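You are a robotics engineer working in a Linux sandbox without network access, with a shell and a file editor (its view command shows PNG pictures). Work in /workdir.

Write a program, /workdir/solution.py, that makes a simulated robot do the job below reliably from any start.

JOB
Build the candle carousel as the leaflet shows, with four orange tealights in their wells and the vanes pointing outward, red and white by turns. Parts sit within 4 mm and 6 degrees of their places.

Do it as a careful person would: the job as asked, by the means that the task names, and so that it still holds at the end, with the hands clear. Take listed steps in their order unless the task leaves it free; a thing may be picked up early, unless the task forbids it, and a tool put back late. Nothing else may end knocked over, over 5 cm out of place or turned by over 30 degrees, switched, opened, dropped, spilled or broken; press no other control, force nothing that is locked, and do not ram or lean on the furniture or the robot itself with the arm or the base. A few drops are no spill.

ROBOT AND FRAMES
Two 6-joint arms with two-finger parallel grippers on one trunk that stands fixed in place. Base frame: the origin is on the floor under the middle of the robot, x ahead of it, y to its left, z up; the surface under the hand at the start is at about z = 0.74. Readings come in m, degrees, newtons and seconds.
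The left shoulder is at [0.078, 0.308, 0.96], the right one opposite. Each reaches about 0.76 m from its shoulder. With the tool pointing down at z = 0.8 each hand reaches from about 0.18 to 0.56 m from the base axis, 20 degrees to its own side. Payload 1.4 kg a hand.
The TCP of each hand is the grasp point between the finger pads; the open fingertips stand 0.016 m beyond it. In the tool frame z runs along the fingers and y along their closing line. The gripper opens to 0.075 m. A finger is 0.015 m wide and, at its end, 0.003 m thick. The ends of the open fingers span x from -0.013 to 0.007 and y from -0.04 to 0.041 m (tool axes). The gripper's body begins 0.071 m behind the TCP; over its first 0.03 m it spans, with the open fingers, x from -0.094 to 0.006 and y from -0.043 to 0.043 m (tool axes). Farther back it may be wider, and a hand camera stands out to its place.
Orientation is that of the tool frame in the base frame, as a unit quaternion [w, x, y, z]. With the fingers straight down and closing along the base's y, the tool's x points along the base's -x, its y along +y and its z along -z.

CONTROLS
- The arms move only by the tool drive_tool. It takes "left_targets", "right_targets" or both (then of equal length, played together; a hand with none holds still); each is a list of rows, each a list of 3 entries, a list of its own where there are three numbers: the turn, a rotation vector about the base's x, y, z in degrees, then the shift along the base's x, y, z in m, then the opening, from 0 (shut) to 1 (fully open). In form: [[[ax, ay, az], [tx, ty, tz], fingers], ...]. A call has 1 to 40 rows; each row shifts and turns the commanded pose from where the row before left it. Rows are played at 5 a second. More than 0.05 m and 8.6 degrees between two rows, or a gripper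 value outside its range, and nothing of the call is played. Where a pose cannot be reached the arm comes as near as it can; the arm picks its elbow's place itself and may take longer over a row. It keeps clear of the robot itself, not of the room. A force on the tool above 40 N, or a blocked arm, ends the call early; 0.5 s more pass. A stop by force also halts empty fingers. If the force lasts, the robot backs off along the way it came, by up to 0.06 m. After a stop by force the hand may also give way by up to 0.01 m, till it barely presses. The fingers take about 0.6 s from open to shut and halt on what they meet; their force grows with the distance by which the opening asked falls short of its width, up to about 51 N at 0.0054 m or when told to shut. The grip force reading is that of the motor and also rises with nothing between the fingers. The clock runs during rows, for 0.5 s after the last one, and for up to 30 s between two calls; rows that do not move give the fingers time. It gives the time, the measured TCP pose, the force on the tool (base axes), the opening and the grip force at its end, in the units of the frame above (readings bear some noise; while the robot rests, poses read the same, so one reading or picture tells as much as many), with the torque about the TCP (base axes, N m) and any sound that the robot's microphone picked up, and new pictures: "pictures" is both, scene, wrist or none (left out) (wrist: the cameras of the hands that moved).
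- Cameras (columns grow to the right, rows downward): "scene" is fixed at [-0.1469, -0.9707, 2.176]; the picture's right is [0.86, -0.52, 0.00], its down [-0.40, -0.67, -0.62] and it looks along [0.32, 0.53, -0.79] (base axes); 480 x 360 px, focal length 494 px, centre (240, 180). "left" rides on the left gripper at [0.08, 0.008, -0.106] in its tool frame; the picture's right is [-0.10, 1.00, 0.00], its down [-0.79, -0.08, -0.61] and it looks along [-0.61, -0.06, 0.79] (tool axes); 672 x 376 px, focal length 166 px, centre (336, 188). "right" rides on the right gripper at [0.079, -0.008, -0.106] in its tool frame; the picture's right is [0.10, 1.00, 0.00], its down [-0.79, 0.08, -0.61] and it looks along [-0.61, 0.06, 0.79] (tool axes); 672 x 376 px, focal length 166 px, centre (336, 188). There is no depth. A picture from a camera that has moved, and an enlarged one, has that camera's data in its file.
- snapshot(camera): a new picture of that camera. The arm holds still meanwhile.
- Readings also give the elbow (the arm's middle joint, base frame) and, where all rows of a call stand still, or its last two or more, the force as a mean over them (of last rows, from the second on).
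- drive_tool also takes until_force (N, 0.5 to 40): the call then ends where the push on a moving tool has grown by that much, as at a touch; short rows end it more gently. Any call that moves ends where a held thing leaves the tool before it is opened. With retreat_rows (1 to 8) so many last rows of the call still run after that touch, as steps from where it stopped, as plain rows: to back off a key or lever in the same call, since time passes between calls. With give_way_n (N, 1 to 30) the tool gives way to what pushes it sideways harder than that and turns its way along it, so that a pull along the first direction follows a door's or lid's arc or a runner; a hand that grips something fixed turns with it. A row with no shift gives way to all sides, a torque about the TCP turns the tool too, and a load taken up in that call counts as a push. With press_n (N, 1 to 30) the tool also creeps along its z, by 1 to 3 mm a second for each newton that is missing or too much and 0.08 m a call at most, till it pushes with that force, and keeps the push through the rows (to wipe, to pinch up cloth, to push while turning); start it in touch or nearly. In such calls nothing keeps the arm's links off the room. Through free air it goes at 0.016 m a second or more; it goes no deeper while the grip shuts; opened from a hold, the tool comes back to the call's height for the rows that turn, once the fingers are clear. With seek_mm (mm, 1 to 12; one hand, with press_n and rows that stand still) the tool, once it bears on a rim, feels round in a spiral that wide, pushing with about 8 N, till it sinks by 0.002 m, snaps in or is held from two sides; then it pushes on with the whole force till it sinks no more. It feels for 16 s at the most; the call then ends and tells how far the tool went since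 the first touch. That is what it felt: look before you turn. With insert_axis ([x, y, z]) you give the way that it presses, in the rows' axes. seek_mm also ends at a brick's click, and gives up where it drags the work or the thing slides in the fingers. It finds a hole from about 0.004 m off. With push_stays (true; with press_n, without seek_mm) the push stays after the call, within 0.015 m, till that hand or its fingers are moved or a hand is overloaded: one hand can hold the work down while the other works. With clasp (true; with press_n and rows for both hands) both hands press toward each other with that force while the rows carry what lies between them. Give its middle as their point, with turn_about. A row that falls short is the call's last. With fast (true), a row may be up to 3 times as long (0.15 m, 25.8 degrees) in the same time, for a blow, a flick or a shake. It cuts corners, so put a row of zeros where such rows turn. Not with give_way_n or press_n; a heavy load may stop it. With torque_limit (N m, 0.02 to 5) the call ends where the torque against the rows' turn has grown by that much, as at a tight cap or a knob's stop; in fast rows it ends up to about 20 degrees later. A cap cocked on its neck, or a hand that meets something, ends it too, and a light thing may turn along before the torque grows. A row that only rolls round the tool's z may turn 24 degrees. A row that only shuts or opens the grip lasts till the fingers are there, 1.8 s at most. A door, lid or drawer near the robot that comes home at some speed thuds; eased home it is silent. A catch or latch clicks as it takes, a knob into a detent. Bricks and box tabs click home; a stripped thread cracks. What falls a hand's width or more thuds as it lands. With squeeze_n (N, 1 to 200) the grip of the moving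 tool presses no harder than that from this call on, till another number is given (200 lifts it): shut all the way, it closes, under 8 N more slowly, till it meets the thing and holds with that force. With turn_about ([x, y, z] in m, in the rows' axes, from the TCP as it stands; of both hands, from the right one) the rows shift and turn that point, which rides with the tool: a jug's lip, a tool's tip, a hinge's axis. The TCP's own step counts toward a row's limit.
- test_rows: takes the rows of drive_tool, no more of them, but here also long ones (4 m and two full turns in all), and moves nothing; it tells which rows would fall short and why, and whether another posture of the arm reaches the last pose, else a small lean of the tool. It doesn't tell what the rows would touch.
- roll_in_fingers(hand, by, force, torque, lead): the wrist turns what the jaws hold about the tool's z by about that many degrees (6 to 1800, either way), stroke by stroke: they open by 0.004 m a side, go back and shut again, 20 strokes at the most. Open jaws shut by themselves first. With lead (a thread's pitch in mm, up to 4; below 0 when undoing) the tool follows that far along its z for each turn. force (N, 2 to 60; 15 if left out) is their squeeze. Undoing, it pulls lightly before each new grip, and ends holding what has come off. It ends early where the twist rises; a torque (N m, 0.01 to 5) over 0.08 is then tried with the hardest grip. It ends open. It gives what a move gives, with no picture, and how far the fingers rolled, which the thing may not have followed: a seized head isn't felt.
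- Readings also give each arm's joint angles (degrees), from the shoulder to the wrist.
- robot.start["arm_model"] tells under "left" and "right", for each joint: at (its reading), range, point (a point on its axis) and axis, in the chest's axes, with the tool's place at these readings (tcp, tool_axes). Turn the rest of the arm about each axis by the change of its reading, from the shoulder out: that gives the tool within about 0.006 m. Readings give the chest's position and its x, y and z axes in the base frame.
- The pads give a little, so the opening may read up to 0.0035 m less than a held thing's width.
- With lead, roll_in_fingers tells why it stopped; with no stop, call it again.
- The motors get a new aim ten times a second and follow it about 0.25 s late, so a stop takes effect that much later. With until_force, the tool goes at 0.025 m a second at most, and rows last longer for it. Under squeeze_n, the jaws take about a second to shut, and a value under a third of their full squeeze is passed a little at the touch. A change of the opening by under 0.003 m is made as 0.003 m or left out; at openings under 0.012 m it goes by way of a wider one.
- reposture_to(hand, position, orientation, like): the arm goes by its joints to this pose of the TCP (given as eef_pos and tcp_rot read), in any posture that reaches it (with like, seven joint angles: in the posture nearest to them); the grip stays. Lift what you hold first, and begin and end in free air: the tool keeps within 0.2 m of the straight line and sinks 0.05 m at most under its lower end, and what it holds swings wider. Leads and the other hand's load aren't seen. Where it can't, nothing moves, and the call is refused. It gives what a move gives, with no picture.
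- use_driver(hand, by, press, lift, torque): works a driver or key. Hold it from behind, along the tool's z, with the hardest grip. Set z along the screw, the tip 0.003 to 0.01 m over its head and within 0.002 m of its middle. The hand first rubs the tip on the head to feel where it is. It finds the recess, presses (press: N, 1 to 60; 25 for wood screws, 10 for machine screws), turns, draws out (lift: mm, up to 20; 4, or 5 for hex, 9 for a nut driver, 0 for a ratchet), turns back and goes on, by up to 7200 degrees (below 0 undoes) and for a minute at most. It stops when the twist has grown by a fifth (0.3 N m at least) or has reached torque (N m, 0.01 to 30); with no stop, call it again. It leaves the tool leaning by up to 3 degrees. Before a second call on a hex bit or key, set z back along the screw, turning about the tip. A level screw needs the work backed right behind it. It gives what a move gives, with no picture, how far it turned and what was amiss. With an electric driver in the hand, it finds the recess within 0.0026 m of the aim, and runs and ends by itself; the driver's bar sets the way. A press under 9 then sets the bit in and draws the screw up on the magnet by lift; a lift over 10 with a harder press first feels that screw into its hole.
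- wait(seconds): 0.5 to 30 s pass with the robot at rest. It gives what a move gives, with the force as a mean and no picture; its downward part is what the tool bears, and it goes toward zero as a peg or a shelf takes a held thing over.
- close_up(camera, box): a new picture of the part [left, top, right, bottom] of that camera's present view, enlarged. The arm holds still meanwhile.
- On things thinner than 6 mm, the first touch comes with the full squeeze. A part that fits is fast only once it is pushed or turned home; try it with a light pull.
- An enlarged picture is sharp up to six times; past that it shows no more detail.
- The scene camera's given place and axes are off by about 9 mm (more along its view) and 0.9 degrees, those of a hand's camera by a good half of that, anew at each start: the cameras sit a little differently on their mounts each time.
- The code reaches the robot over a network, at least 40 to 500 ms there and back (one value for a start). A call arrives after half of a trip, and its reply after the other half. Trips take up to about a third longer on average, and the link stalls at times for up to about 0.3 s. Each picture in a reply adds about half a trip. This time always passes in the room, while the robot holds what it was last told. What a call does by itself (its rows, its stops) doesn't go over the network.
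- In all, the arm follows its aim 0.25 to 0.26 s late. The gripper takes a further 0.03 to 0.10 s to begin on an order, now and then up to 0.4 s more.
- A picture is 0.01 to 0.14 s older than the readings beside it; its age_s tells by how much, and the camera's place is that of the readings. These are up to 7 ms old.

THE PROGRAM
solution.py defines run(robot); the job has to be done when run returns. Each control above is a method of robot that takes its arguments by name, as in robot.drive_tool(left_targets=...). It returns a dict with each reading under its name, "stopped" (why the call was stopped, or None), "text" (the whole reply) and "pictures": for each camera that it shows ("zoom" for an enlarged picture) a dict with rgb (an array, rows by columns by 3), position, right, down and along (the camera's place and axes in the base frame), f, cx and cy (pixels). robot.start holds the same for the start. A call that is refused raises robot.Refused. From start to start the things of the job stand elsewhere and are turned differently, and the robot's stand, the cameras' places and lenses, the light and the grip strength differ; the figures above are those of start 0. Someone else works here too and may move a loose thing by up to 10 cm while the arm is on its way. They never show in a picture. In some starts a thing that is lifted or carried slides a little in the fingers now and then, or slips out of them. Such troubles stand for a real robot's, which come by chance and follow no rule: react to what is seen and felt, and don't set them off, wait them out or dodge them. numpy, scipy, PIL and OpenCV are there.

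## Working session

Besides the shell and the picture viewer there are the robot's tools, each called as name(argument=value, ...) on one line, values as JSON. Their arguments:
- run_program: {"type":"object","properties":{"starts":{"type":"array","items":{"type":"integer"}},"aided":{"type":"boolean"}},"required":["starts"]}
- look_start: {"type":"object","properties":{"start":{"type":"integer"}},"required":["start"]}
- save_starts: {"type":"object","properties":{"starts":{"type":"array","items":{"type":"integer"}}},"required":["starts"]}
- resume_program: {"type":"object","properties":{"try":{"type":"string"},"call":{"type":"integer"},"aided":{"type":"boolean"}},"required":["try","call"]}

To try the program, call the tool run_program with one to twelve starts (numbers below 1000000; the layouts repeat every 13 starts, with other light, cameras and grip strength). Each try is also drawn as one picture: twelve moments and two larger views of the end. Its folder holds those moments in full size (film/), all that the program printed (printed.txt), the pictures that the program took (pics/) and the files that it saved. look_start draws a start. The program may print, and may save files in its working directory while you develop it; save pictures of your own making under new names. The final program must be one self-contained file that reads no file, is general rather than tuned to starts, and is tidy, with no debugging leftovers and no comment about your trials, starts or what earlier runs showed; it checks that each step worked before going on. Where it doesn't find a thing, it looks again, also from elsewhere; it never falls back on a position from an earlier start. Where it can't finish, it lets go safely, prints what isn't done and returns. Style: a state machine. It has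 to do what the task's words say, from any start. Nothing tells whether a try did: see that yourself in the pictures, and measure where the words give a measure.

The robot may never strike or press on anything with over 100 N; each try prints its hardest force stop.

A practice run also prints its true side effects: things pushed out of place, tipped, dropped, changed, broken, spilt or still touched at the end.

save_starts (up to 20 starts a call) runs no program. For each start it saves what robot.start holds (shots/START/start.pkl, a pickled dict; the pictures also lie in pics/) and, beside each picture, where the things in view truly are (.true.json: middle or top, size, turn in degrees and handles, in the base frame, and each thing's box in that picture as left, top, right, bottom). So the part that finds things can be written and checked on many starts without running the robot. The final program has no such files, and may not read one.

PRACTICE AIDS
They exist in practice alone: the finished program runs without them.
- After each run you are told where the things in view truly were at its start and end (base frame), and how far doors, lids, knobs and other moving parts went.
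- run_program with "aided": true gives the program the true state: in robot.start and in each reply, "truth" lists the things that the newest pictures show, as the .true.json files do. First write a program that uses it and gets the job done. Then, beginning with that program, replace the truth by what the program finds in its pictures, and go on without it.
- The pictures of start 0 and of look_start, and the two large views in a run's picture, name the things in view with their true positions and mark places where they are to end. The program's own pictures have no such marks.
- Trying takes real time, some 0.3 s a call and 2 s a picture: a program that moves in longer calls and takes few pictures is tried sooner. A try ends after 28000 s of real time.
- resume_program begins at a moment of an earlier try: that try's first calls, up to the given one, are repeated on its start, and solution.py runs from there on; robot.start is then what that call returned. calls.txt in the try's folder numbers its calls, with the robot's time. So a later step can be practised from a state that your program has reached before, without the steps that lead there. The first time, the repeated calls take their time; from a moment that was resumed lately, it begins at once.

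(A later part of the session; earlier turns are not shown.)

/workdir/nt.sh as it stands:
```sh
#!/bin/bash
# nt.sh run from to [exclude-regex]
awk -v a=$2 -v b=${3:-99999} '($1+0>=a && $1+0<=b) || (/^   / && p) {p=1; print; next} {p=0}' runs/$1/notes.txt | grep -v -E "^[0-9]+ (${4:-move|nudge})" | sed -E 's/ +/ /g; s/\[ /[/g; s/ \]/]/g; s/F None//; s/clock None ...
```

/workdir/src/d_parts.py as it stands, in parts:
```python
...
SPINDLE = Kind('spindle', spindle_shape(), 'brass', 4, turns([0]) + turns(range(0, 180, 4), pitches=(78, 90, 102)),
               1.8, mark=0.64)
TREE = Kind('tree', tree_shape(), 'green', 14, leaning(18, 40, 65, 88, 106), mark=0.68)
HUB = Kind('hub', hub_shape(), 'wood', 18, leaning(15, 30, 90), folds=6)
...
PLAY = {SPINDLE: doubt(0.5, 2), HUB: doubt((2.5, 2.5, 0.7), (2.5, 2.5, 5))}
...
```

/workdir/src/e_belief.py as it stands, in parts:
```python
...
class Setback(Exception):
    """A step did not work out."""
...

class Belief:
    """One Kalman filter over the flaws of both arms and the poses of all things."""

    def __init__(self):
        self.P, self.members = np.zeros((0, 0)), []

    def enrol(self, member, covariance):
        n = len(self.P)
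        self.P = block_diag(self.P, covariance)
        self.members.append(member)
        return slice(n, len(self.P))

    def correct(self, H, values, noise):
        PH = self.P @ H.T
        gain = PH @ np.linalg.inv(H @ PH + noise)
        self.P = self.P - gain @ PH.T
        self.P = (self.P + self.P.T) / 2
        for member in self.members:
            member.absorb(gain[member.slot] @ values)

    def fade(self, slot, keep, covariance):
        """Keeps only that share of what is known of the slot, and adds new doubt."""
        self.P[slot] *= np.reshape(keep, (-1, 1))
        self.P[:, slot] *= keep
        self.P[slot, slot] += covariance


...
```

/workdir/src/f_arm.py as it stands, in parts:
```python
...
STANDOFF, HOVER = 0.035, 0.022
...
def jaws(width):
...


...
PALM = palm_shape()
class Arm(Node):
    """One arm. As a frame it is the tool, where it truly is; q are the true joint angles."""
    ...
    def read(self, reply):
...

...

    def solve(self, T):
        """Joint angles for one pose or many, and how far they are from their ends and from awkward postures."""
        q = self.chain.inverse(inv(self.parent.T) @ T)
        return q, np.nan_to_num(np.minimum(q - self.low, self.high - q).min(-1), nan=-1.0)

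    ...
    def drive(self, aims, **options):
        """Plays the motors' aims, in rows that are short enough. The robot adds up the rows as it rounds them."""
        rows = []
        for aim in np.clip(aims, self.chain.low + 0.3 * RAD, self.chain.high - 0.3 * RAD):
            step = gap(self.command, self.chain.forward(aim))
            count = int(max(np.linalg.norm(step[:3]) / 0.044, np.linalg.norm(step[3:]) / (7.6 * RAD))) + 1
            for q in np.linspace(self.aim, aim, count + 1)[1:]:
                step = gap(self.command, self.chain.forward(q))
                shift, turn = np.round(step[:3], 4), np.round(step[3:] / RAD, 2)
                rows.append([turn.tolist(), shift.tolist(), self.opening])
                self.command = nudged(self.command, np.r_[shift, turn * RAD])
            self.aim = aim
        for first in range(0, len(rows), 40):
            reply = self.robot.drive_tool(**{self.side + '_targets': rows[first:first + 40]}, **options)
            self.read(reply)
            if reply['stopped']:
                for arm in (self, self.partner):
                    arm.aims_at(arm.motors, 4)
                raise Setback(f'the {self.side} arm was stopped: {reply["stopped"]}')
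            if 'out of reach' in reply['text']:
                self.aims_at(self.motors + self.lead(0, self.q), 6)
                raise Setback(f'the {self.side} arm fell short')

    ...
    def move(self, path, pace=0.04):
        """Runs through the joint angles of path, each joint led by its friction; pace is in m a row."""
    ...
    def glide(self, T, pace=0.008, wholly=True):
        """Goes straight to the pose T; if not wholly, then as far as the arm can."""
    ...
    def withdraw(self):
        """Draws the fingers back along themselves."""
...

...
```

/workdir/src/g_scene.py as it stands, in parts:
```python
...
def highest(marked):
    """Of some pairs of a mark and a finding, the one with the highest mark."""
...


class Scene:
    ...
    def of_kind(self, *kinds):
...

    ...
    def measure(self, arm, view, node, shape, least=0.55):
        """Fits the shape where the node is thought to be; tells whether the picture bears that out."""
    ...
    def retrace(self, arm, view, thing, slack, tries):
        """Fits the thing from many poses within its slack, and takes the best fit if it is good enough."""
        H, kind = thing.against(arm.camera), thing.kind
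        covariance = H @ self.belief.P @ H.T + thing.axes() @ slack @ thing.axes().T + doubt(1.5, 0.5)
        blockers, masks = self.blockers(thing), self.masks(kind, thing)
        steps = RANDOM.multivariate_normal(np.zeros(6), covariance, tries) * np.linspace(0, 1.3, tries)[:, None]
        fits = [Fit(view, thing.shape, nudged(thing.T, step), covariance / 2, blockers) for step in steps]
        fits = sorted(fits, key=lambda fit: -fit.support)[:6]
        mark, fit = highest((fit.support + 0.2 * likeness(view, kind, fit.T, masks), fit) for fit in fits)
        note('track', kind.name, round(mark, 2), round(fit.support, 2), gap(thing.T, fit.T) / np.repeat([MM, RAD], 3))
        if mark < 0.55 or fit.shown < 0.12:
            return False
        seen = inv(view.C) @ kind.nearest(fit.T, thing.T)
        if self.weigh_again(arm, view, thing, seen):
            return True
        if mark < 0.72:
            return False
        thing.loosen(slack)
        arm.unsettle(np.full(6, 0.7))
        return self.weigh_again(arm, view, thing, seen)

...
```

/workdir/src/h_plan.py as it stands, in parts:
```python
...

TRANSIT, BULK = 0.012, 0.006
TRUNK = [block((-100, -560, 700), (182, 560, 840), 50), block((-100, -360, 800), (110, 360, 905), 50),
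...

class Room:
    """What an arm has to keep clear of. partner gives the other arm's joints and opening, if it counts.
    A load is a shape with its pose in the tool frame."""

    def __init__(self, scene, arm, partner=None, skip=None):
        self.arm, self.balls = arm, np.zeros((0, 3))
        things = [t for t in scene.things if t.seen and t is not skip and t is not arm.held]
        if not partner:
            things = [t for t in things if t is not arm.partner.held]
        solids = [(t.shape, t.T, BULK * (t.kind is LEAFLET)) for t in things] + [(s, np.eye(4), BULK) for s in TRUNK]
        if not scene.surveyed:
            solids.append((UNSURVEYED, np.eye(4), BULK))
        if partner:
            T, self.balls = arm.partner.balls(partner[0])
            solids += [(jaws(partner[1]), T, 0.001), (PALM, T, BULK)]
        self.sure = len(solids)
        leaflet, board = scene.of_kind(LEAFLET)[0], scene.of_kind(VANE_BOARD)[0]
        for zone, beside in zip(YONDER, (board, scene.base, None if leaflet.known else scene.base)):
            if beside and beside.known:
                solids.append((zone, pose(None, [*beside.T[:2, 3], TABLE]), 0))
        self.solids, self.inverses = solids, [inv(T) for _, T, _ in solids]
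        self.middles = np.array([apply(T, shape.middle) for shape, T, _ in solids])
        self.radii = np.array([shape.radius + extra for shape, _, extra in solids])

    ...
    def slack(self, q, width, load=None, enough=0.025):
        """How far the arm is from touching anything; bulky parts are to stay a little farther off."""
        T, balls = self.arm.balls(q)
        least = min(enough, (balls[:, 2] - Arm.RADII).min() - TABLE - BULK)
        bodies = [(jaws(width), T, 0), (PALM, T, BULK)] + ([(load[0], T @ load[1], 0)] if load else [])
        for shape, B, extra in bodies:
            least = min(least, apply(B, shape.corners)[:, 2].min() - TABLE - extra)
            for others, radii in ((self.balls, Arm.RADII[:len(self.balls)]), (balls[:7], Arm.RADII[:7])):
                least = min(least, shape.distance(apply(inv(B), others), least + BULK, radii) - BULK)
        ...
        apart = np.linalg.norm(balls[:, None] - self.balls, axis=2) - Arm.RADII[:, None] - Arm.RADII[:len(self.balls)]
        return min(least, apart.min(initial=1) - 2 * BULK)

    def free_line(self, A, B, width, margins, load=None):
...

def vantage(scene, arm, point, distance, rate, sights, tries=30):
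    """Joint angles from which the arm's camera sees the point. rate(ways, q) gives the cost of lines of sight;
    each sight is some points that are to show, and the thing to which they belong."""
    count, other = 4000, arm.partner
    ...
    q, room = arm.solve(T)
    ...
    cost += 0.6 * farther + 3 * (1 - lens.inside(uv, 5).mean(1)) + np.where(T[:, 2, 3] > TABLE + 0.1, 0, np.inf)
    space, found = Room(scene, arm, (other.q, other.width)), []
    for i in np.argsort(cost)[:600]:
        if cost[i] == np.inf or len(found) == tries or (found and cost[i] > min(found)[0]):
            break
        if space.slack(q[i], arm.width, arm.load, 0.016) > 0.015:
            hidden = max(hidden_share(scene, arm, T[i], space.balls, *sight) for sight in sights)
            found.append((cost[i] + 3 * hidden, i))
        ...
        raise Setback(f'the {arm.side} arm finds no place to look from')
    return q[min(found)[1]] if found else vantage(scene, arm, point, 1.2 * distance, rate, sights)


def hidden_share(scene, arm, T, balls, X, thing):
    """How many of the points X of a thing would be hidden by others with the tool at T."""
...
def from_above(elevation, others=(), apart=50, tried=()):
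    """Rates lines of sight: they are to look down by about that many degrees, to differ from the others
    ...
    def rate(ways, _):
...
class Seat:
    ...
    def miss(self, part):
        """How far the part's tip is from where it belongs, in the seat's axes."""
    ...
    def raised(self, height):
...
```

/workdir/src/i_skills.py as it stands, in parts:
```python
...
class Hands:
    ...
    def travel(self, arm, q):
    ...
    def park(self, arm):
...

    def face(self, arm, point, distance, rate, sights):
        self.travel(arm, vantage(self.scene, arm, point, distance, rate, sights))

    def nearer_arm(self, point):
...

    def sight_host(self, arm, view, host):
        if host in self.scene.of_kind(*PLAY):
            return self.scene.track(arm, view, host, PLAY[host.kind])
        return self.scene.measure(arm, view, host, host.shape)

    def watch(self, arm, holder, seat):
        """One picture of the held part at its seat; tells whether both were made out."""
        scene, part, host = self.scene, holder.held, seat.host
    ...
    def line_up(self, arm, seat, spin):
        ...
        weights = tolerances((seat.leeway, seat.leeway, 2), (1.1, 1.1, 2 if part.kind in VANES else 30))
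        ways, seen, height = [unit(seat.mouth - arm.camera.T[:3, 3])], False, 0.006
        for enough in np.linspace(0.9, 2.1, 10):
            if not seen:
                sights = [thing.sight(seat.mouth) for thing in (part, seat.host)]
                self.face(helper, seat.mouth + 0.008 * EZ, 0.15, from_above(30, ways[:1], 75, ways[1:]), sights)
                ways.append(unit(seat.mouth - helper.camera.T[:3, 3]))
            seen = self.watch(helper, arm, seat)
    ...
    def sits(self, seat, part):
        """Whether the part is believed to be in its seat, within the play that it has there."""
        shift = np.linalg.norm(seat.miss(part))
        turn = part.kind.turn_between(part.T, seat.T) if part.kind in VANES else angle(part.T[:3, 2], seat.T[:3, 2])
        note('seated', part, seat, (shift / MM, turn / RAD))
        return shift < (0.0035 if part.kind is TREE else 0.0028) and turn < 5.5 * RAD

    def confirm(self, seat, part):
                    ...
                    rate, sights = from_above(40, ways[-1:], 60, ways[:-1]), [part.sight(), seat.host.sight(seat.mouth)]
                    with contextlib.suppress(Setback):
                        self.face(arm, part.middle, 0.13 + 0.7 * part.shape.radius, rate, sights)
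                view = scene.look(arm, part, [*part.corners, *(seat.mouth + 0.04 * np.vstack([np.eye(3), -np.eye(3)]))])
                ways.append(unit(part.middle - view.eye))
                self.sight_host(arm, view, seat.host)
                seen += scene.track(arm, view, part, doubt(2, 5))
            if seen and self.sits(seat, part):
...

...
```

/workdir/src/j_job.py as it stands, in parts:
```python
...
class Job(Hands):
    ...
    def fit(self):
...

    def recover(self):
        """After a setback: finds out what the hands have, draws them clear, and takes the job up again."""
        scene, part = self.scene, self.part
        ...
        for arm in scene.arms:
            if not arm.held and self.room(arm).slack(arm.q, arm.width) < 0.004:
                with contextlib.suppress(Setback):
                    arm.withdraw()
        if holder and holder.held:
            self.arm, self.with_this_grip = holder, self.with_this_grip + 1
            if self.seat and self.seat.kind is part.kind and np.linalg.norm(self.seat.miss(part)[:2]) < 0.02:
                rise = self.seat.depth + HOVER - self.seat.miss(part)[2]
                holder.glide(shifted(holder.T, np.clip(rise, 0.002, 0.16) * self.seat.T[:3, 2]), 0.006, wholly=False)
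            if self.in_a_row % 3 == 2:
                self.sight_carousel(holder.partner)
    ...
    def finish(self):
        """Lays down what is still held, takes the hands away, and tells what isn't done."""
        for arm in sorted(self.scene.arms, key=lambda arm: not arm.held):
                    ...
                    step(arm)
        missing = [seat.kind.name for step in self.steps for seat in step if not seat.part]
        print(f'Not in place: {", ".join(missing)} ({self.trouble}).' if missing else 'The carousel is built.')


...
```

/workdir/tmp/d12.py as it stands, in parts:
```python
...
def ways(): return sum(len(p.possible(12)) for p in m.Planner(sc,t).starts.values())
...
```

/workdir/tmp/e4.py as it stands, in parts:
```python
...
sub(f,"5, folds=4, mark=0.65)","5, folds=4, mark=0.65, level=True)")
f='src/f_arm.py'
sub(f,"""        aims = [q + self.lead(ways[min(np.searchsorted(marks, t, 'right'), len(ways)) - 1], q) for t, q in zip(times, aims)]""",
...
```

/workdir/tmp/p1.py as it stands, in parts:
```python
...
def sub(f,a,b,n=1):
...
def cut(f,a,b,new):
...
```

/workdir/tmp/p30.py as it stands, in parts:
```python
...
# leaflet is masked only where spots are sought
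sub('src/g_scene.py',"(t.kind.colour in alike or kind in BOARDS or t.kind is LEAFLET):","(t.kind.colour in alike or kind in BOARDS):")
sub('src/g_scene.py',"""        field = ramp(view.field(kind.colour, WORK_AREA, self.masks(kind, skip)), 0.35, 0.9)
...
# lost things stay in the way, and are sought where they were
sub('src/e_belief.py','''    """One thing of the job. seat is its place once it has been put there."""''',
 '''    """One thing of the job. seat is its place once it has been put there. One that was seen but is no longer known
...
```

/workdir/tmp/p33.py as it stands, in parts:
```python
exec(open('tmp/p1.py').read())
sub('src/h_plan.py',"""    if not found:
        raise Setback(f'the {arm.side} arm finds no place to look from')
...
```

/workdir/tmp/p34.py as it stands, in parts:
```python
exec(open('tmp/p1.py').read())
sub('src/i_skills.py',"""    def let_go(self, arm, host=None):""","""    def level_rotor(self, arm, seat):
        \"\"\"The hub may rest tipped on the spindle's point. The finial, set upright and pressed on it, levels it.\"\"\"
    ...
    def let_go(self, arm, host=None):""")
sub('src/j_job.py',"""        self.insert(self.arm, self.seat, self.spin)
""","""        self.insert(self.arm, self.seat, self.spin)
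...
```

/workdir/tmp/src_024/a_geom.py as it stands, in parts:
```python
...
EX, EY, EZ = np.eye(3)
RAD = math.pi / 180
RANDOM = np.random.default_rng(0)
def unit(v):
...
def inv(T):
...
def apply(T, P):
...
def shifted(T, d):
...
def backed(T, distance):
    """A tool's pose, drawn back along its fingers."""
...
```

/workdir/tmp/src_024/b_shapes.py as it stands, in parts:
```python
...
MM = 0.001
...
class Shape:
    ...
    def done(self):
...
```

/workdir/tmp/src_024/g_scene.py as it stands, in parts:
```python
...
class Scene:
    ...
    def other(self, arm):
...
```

```bash
cd /workdir && cat > tmp/e1.py <<'E'
exec(open('tmp/p1.py').read())
sub('src/e_belief.py','''class Belief:''','''class Cramped(Setback):
    """The robot would not let an arm go on."""


class Belief:''')
sub('src/f_arm.py',"raise Setback(f'the {self.side} arm fell short')","raise Cramped(f'the {self.side} arm fell short')")
sub('src/f_arm.py','''    def solve(self, T):
        """Joint angles for one''','''    def outline(self, q, width):
        """The arm where the robot takes it to be, unaware of its flaws: the tool's pose, the balls, the hand's pieces."""
        T, balls = self.balls(q + self.motors - self.q)
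        back = inv(self.parent.T)
        return back @ T, apply(back, balls), np.array(jaws(width).pieces + PALM.pieces)

    def solve(self, T):
        """Joint angles for one''')
sub('src/h_plan.py','TRANSIT, BULK = 0.012, 0.006','TRANSIT, BULK, BERTH = 0.012, 0.006, 0.015')
sub('src/h_plan.py','''class Room:
''','''def elbow_room(one, other):
    """How far the outlines of two arms are apart. The robot keeps them nearly a berth apart by itself."""
    least = (np.linalg.norm(one[1][:, None] - other[1], axis=2) - Arm.RADII[:, None] - Arm.RADII).min()
    for (T, _, pieces), (_, balls, _) in ((one, other), (other, one)):
        P = apply(inv(T), balls)[:, None]
        least = min(least, (np.linalg.norm(P - P.clip(pieces.min(1), pieces.max(1)), axis=2).T - Arm.RADII).min())
    return least


class Room:
''')
sub('src/h_plan.py','''            T, self.balls = arm.partner.balls(partner[0])
''','''            (T, self.balls), self.outline = arm.partner.balls(partner[0]), arm.partner.outline(*partner)
''')
sub('src/h_plan.py','''        return min(least, apart.min(initial=1) - 2 * BULK)
''','''        if apart.min(initial=1) > 0.2:
            return least
        return min(least, apart.min() - 2 * BULK, elbow_room(self.arm.outline(q, width), self.outline) - BERTH)
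''')
sub('src/h_plan.py','''def vantage(scene, arm, point, distance, rate, sights, tries=30):
    """Joint angles from which the arm's camera sees the point. rate(ways, q) gives the cost of lines of sight;
    each sight is some points that are to show, and the thing to which they belong."""''','''def vantage(scene, arm, point, distance, rate, sights, course=(), tries=30):
    """Joint angles from which the arm's camera sees the point. rate(ways, q) gives the cost of lines of sight;
    each sight is some points that are to show, and the thing to which they belong.
    The course lists postures that the other arm is to take meanwhile."""''')
sub('src/h_plan.py','''    space, found = Room(scene, arm, (other.q, other.width)), []
''','''    spaces, found = [Room(scene, arm, (posture, other.width)) for posture in (other.q, *course)], []
''')
sub('src/h_plan.py','''        if space.slack(q[i], arm.width, arm.load, 0.016) > 0.015:
            hidden = max(hidden_share(scene, arm, T[i], space.balls, *sight) for sight in sights)''','''        if all(space.slack(q[i], arm.width, arm.load, 0.016) > 0.015 for space in spaces):
            hidden = max(hidden_share(scene, arm, T[i], spaces[0].balls, *sight) for sight in sights)''')
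sub('src/h_plan.py',"vantage(scene, arm, point, 1.2 * distance, rate, sights)","vantage(scene, arm, point, 1.2 * distance, rate, sights, course)")
sub('src/i_skills.py','''    def face(self, arm, point, distance, rate, sights):
        self.travel(arm, vantage(self.scene, arm, point, distance, rate, sights))
''','''    def face(self, arm, *wishes):
        self.travel(arm, vantage(self.scene, arm, *wishes))

    def shy_away(self, arm):
        """Takes the small step of the joints that gains most room, and loses none on the way."""
        room, steps = self.room(arm), RANDOM.normal(0, 3 * RAD, (150, 6))
        needed = min(room.slack(arm.q, arm.width), TRANSIT) - 0.0005
        steps = steps[(arm.q + steps > arm.low).all(1) & (arm.q + steps < arm.high).all(1)]
        slacks = [[room.slack(arm.q + share * step, arm.width, None, 0.05) for share in (0.2, 0.5, 1)] for step in steps]
        _, step = highest((sum(slack), step) for slack, step in zip(slacks, steps) if min(slack) > needed)
        if step is not None:
            arm.move([arm.q + step], 0.01)
''')
sub('src/i_skills.py','''        ways, seen, height = [unit(seat.mouth - arm.camera.T[:3, 3])], False, 0.006
''','''        ways, seen, height = [unit(seat.mouth - arm.camera.T[:3, 3])], False, 0.006
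        tools = [seat.raised(h) @ grip for h in np.arange(0, seat.depth, 0.04)]
        course = [q for q in arm.solve(np.array([*tools, backed(tools[0], STANDOFF)]))[0] if not np.isnan(q).any()]
''')
sub('src/i_skills.py','''                self.face(helper, seat.mouth + 0.008 * EZ, 0.15, from_above(30, ways[:1], 75, ways[1:]), sights)
''','''                rate = from_above(30, ways[:1], 75, ways[1:])
                self.face(helper, seat.mouth + 0.008 * EZ, 0.15, rate, sights, course)
''')
sub('src/i_skills.py','''    def sight_host(self, arm, view, host):
        if host in self.scene.of_kind(*PLAY):
''','''    def sight_host(self, arm, view, host):
        """Measures what bears a seat. Under the hub too little of the spindle shows to search for it."""
        hub = self.scene.of_kind(HUB)[0]
        if host.kind is SPINDLE and np.linalg.norm(hub.T[:3, 3] - apply(host.T, 150 * MM * EZ)) < 0.03:
            return self.scene.measure(arm, view, host, host.shape, 0.9)
        if host.kind in PLAY:
''')
sub('src/i_skills.py','''        return shift < (0.0035 if part.kind is TREE else 0.0028) and turn < 5.5 * RAD
''','''        return shift < 0.0028 and turn < 5.5 * RAD
''')
sub('src/i_skills.py','''        """Whether the part is believed to be in its seat, within the play that it has there."""
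        shift = np.linalg.norm(seat.miss(part))
''','''        """Whether the part is believed to be in its seat. What goes on the spindle is home if it is low enough,
        and hides it, so a miss to the side counts for little."""
        aside = 0.3 if seat.host.kind is SPINDLE else 1
        shift = np.linalg.norm(seat.miss(part) * (aside, aside, 0.8 if part.kind is TREE else 1))
''')
sub('src/j_job.py','''            if not arm.held and self.room(arm).slack(arm.q, arm.width) < 0.004:
                with contextlib.suppress(Setback):
                    arm.withdraw()
''','''            with contextlib.suppress(Setback):
                if not arm.held and isinstance(self.trouble, Cramped):
                    self.shy_away(arm)
                if not arm.held and self.room(arm).slack(arm.q, arm.width) < 0.004:
                    arm.withdraw()
''')
sub('src/j_job.py','''            if self.seat and self.seat.kind is part.kind and np.linalg.norm(self.seat.miss(part)[:2]) < 0.02:
                rise = self.seat.depth + HOVER - self.seat.miss(part)[2]
                holder.glide(shifted(holder.T, np.clip(rise, 0.002, 0.16) * self.seat.T[:3, 2]), 0.006, wholly=False)
''','''            if (rise := HOVER - self.over_mouth(part)) > 0.002:
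                holder.glide(shifted(holder.T, min(rise, 0.16) * self.seat.T[:3, 2]), 0.006, wholly=False)
''')
sub('src/j_job.py','''    def recover(self):
''','''    def over_mouth(self, part):
        """How high the part's tip is over the mouth of its seat; infinite if it is elsewhere."""
        at_seat = self.seat and self.seat.kind is part.kind and np.linalg.norm(self.seat.miss(part)[:2]) < 0.02
        return self.seat.miss(part)[2] - self.seat.depth if at_seat else np.inf

    def recover(self):
''')
cut('src/j_job.py','''        """Lays down what is still held, takes''','''        missing = [seat.kind.name for step in self.steps''','''        """Lets go of what is still held, in its seat or on a free spot, parks the hands and tells what isn't done."""
        for _, arm in itertools.product(range(3), sorted(self.scene.arms, key=lambda arm: bool(arm.held))):
            with contextlib.suppress(Setback, self.robot.Refused):
                if arm.held:
                    (self.let_go if self.over_mouth(arm.held) < 0.003 else self.lay_down)(arm)
                self.park(arm)
''')
E
cat tmp/p1.py; ./py tmp/e1.py; sed -n '/def finish/,$p' src/j_job.py; grep -n "def ramp" -A3 src/*.py; ./py build.py dev; ls runs/033_start1508 | grep cp_5; ls runs/033_start1503 | grep -E "cp_(39|9[5-9])"
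```

```text
import re
def sub(f,a,b,n=1):
    s=open(f).read(); assert s.count(a)>=1,(f,a); assert n!=1 or s.count(a)==1,(f,a,s.count(a)); open(f,'w').write(s.replace(a,b))

def cut(f,a,b,new):
    s=open(f).read(); assert s.count(a)==1,(f,a,s.count(a)); i=s.index(a); j=s.index(b,i) if b else len(s); open(f,'w').write(s[:i]+new+s[j:])
    def finish(self):
        """Lets go of what is still held, in its seat or on a free spot, parks the hands and tells what isn't done."""
        for _, arm in itertools.product(range(3), sorted(self.scene.arms, key=lambda arm: bool(arm.held))):
            with contextlib.suppress(Setback, self.robot.Refused):
                if arm.held:
                    (self.let_go if self.over_mouth(arm.held) < 0.003 else self.lay_down)(arm)
                self.park(arm)
        missing = [seat.kind.name for step in self.steps for seat in step if not seat.part]
        print(f'Not in place: {", ".join(missing)} ({self.trouble}).' if missing else 'The carousel is built.')


def run(robot):
    job = Job(robot)
    job.run(job.get_bearings)
src/c_sight.py:5:def ramp(x, a, b):
src/c_sight.py-6-    return np.clip((x - a) / (b - a), 0, 1)
src/c_sight.py-7-
src/c_sight.py-8-
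dev 2898 lines
cp_525.pkl
cp_527.pkl
cp_534.pkl
cp_54.pkl
cp_549.pkl
cp_573.pkl
cp_577.pkl
cp_581.pkl
cp_585.pkl
cp_589.pkl
cp_593.pkl
cp_597.pkl
cp_399.pkl
cp_986.pkl
cp_989.pkl
cp_992.pkl
cp_995.pkl
cp_998.pkl
```

```bash
cd /workdir && cat > tmp/e1.py <<'E'
exec(open('tmp/p1.py').read())
cut('src/i_skills.py','''        """Measures what bears a seat. Under the hub''','''        if host.kind in PLAY:
            return self.scene.track''','')
sub('src/g_scene.py',"if mark < 0.55 or fit.shown < 0.12:","if mark < 0.55 or fit.shown < (0.3 if kind is SPINDLE else 0.12):")
E
./py tmp/e1.py; grep -n "def sight_host" -A5 src/i_skills.py; grep -h "measure .* spindle " runs/03[23]*/notes.txt | grep -v board | awk '{print $5, int($9*10)/10}' | sort | uniq -c; cat build.py; ./py build.py resume 033_start1508 573 -
```

```text
241:    def sight_host(self, arm, view, host):
242-        if host.kind in PLAY:
243-            return self.scene.track(arm, view, host, PLAY[host.kind])
244-        return self.scene.measure(arm, view, host, host.shape)
245-
246-    def watch(self, arm, holder, seat):
     60 NO 0
     32 NO 0.1
      7 NO 0.2
      4 NO 0.3
      1 NO 0.4
      5 NO 0.5
      1 NO 0.9
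      3 NO 1.1
      1 NO 1.3
     64 ok 0.1
     82 ok 0.2
    251 ok 0.3
    189 ok 0.4
    112 ok 0.5
     30 ok 0.6
     52 ok 0.7
     21 ok 0.8
      5 ok 0.9
      7 ok 1
     56 ok 1.1
    118 ok 1.2
import sys,glob,re
src=''.join(open(f).read() for f in sorted(glob.glob('/workdir/src/*.py')))
mode=sys.argv[1] if len(sys.argv)>1 else 'dev'
if mode=='final':
    src=''.join(l for l in src.splitlines(True) if not l.lstrip().startswith('note('))
else:
    src+=open('/workdir/exp/devtail.py').read()
    if mode=='resume': src+=f'RESUME=({sys.argv[2]!r},{int(sys.argv[3])},{(sys.argv[4] if len(sys.argv)>4 and sys.argv[4]!="-" else None)!r})\n'
    for extra in sys.argv[2:]:
        if extra.endswith('.py'): src+=open(extra).read()
compile(src,'solution.py','exec'); open('/workdir/solution.py','w').write(src); print(mode,len(src.splitlines()),'lines')
resume 2895 lines
```

resume_program(try="033_start1508", call=573, aided=true)

```text
start 1508: the program ran to its end; ended at 1658 s after 342 calls; force stops 0; side effects: none; picture: runs/034_start1508/film.png
truly, at the start (base frame, m): carousel base middle [0.471, -0.081, 0.753], turned -163.0 degrees; spindle middle [0.581, 0.295, 0.826], turned -88.0 degrees; wooden tree middle [0.393, 0.147, 0.787], turned 177.0 degrees; vane hub middle [0.504, 0.146, 0.764], turned 6.0 degrees; finial middle [0.583, 0.225, 0.786], turned -88.0 degrees; orange tealight middle [0.347, 0.252, 0.753], turned 85.0 degrees; orange tealight middle [0.413, 0.207, 0.756], turned 8.0 degrees; orange tealight middle [0.472, 0.322, 0.756], turned -46.0 degrees; orange tealight middle [0.535, 0.232, 0.756], turned -134.0 degrees; red vane middle [0.364, -0.262, 0.756], turned 18.0 degrees; white vane middle [0.467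, -0.268, 0.765], turned -92.0 degrees; red vane middle [0.464, -0.38, 0.765], turned -92.0 degrees; white vane middle [0.309, -0.376, 0.751], turned 139.0 degrees; red vane middle [0.556, -0.3, 0.752], turned 175.0 degrees; white vane middle [0.544, -0.383, 0.765], turned -92.0 degrees; vane board middle [0.461, -0.326, 0.752], turned -92.0 degrees
truly, at the end (base frame, m): carousel base middle [0.471, -0.081, 0.753], turned -163.0 degrees; spindle middle [0.471, -0.08, 0.821], turned -128.0 degrees; wooden tree middle [0.471, -0.08, 0.804], turned 144.0 degrees; vane hub middle [0.471, -0.079, 0.894], turned 135.0 degrees; finial middle [0.471, -0.079, 0.924], turned -137.0 degrees; orange tealight middle [0.504, -0.018, 0.767], turned 121.0 degrees; orange tealight middle [0.438, -0.143, 0.767], turned -15.0 degrees; orange tealight middle [0.408, -0.047, 0.767], turned -89.0 degrees; orange tealight middle [0.533, -0.114, 0.767], turned -164.0 degrees; red vane middle [0.454, -0.138, 0.911], turned -105.0 degrees; white vane middle [0.514, -0.122, 0.911], turned -45.0 degrees; red vane middle [0.427, -0.035, 0.909], turned 135.0 degrees; white vane middle [0.487, -0.02, 0.909], turned 75.0 degrees; red vane middle [0.53, -0.063, 0.91], turned 15.0 degrees; white vane middle [0.411, -0.094, 0.91], turned -165.0 degrees; vane board middle [0.462, -0.326, 0.752], turned -92.0 degrees
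SETBACK 577 the right arm fell short
The carousel is built.
```

```bash
cd /workdir && W=170 ./nt.sh 034_start1508 573 600 "steer|nudge|measure|track" | head -30; grep -h " state " runs/034_start1508/notes.txt | tail -2; grep -h " state " runs/033_start1509/notes.txt | tail -1
```

```text
573 state RECOVER white vane clock 966.8 real 844 cpu 1
577 setback the right arm fell short
577 state RECOVER white vane clock 971.3 real 847 cpu 1
580 move left [-6.7 0.77 4.48 -6.51 1.86 2.14] [0.02 -0.2 0.6 -0.62 0.05 0.08]
581 move right [-0.11 0.8 -7.54 6.68 -0.03 -0.12] [-0. 1.27 0.24 -0.52 0.09 0.11]
582 move left [2.85 3.34 -3.32 24.45 -1.68 2.87] [-0.18 -0.34 0.16 0.06 0.11 0.]
584 move left [-0.88 9.81 -10.28 -7.25 -12.58 63.41] [0.02 0.09 -0.36 0.23 -0.09 -0.18]
585 rotor 0 0.96 2
585 state CARRY white vane  real 864 cpu 3
585 carry 1.27 fit
585 state FIT white vane  real 865 cpu 4
586 move left [-31.24 -56.04 34.3 46.89 50.95 -68.71] [0.12 0.21 -0.05 -0.12 -0.08 0.27]
587 move right [-0.01 -3.15 3.26 -2.62 1.07 3.01] [-0.01 0.7 0.99 -0.8 -0.42 -0.22]
590 move left [35.71 58.61 -44.1 -38.7 -33.35 27.96] [0.15 -0.34 0.57 -0.23 0.16 0.23]
908 state REVIEW finial clock None real 1440 cpu 46
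914 state FINISH finial clock None real 1453 cpu 48
847 state FINISH finial clock None real 1318 cpu 103
```

```bash
cd /workdir && ./py build.py final && ./py tmp/lint.py; awk 'length>122' solution.py | wc -l; sed -n 1,40p solution.py; grep -n "note\|Dev\b\|truth" solution.py
```

```text
final 2738 lines
LONG 1113 122 """The arm where the robot takes it to be, unaware of its flaws: the tool's pose, the balls, the hand's pieces."""
LONG 2038 121 slacks = [[room.slack(arm.q + share * step, arm.width, None, 0.05) for share in (0.2, 0.5, 1)] for step in steps]
UNUSED local planner {'_turn'}
attrs never read set()
0
"""Builds the candle carousel with two arms, guided by the hand cameras."""
import contextlib
import functools
import heapq
import itertools
import math

import cv2
import numpy as np
from scipy import ndimage
from scipy.linalg import block_diag
from scipy.spatial import ConvexHull
from scipy.spatial.transform import Rotation

# ---------------------------------------------------------------- geometry

EX, EY, EZ = np.eye(3)
RAD = math.pi / 180
RANDOM = np.random.default_rng(0)


def unit(v):
    v = np.asarray(v, float)
    return v / (np.linalg.norm(v, axis=-1, keepdims=True) + 1e-12)


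def cross(a, b):
    return np.array([a[1] * b[2] - a[2] * b[1], a[2] * b[0] - a[0] * b[2], a[0] * b[1] - a[1] * b[0]])


def skew(v):
    return np.array([[0, -v[2], v[1]], [v[2], 0, -v[0]], [-v[1], v[0], 0]], float)


def rot(v):
    """Rotation matrix of a rotation vector (radians)."""
    return cv2.Rodrigues(np.asarray(v, float).reshape(3, 1))[0]


def rotvec(R):
1169:        """Takes note of where the robot aims the motors; the next astray moves are to show that more exactly."""
```

```bash
cd /workdir && cat > tmp/e1.py <<'E'
exec(open('tmp/p1.py').read())
sub('src/f_arm.py','''"""The arm where the robot takes it to be, unaware of its flaws: the tool's pose, the balls, the hand's pieces."""''','''"""The arm as the robot reckons it, unaware of its flaws: the tool's pose, the balls, the hand's pieces."""''')
sub('src/i_skills.py',"slacks = [[room.slack(arm.q + share * step, arm.width, None, 0.05) for share in (0.2, 0.5, 1)] for step in steps]","slacks = [[room.slack(arm.q + s * step, arm.width, None, 0.05) for s in (0.2, 0.5, 1)] for step in steps]")
E
./py tmp/e1.py; ./py build.py final && ./py tmp/lint.py
```

```text
final 2738 lines
UNUSED local planner {'_turn'}
attrs never read set()
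```

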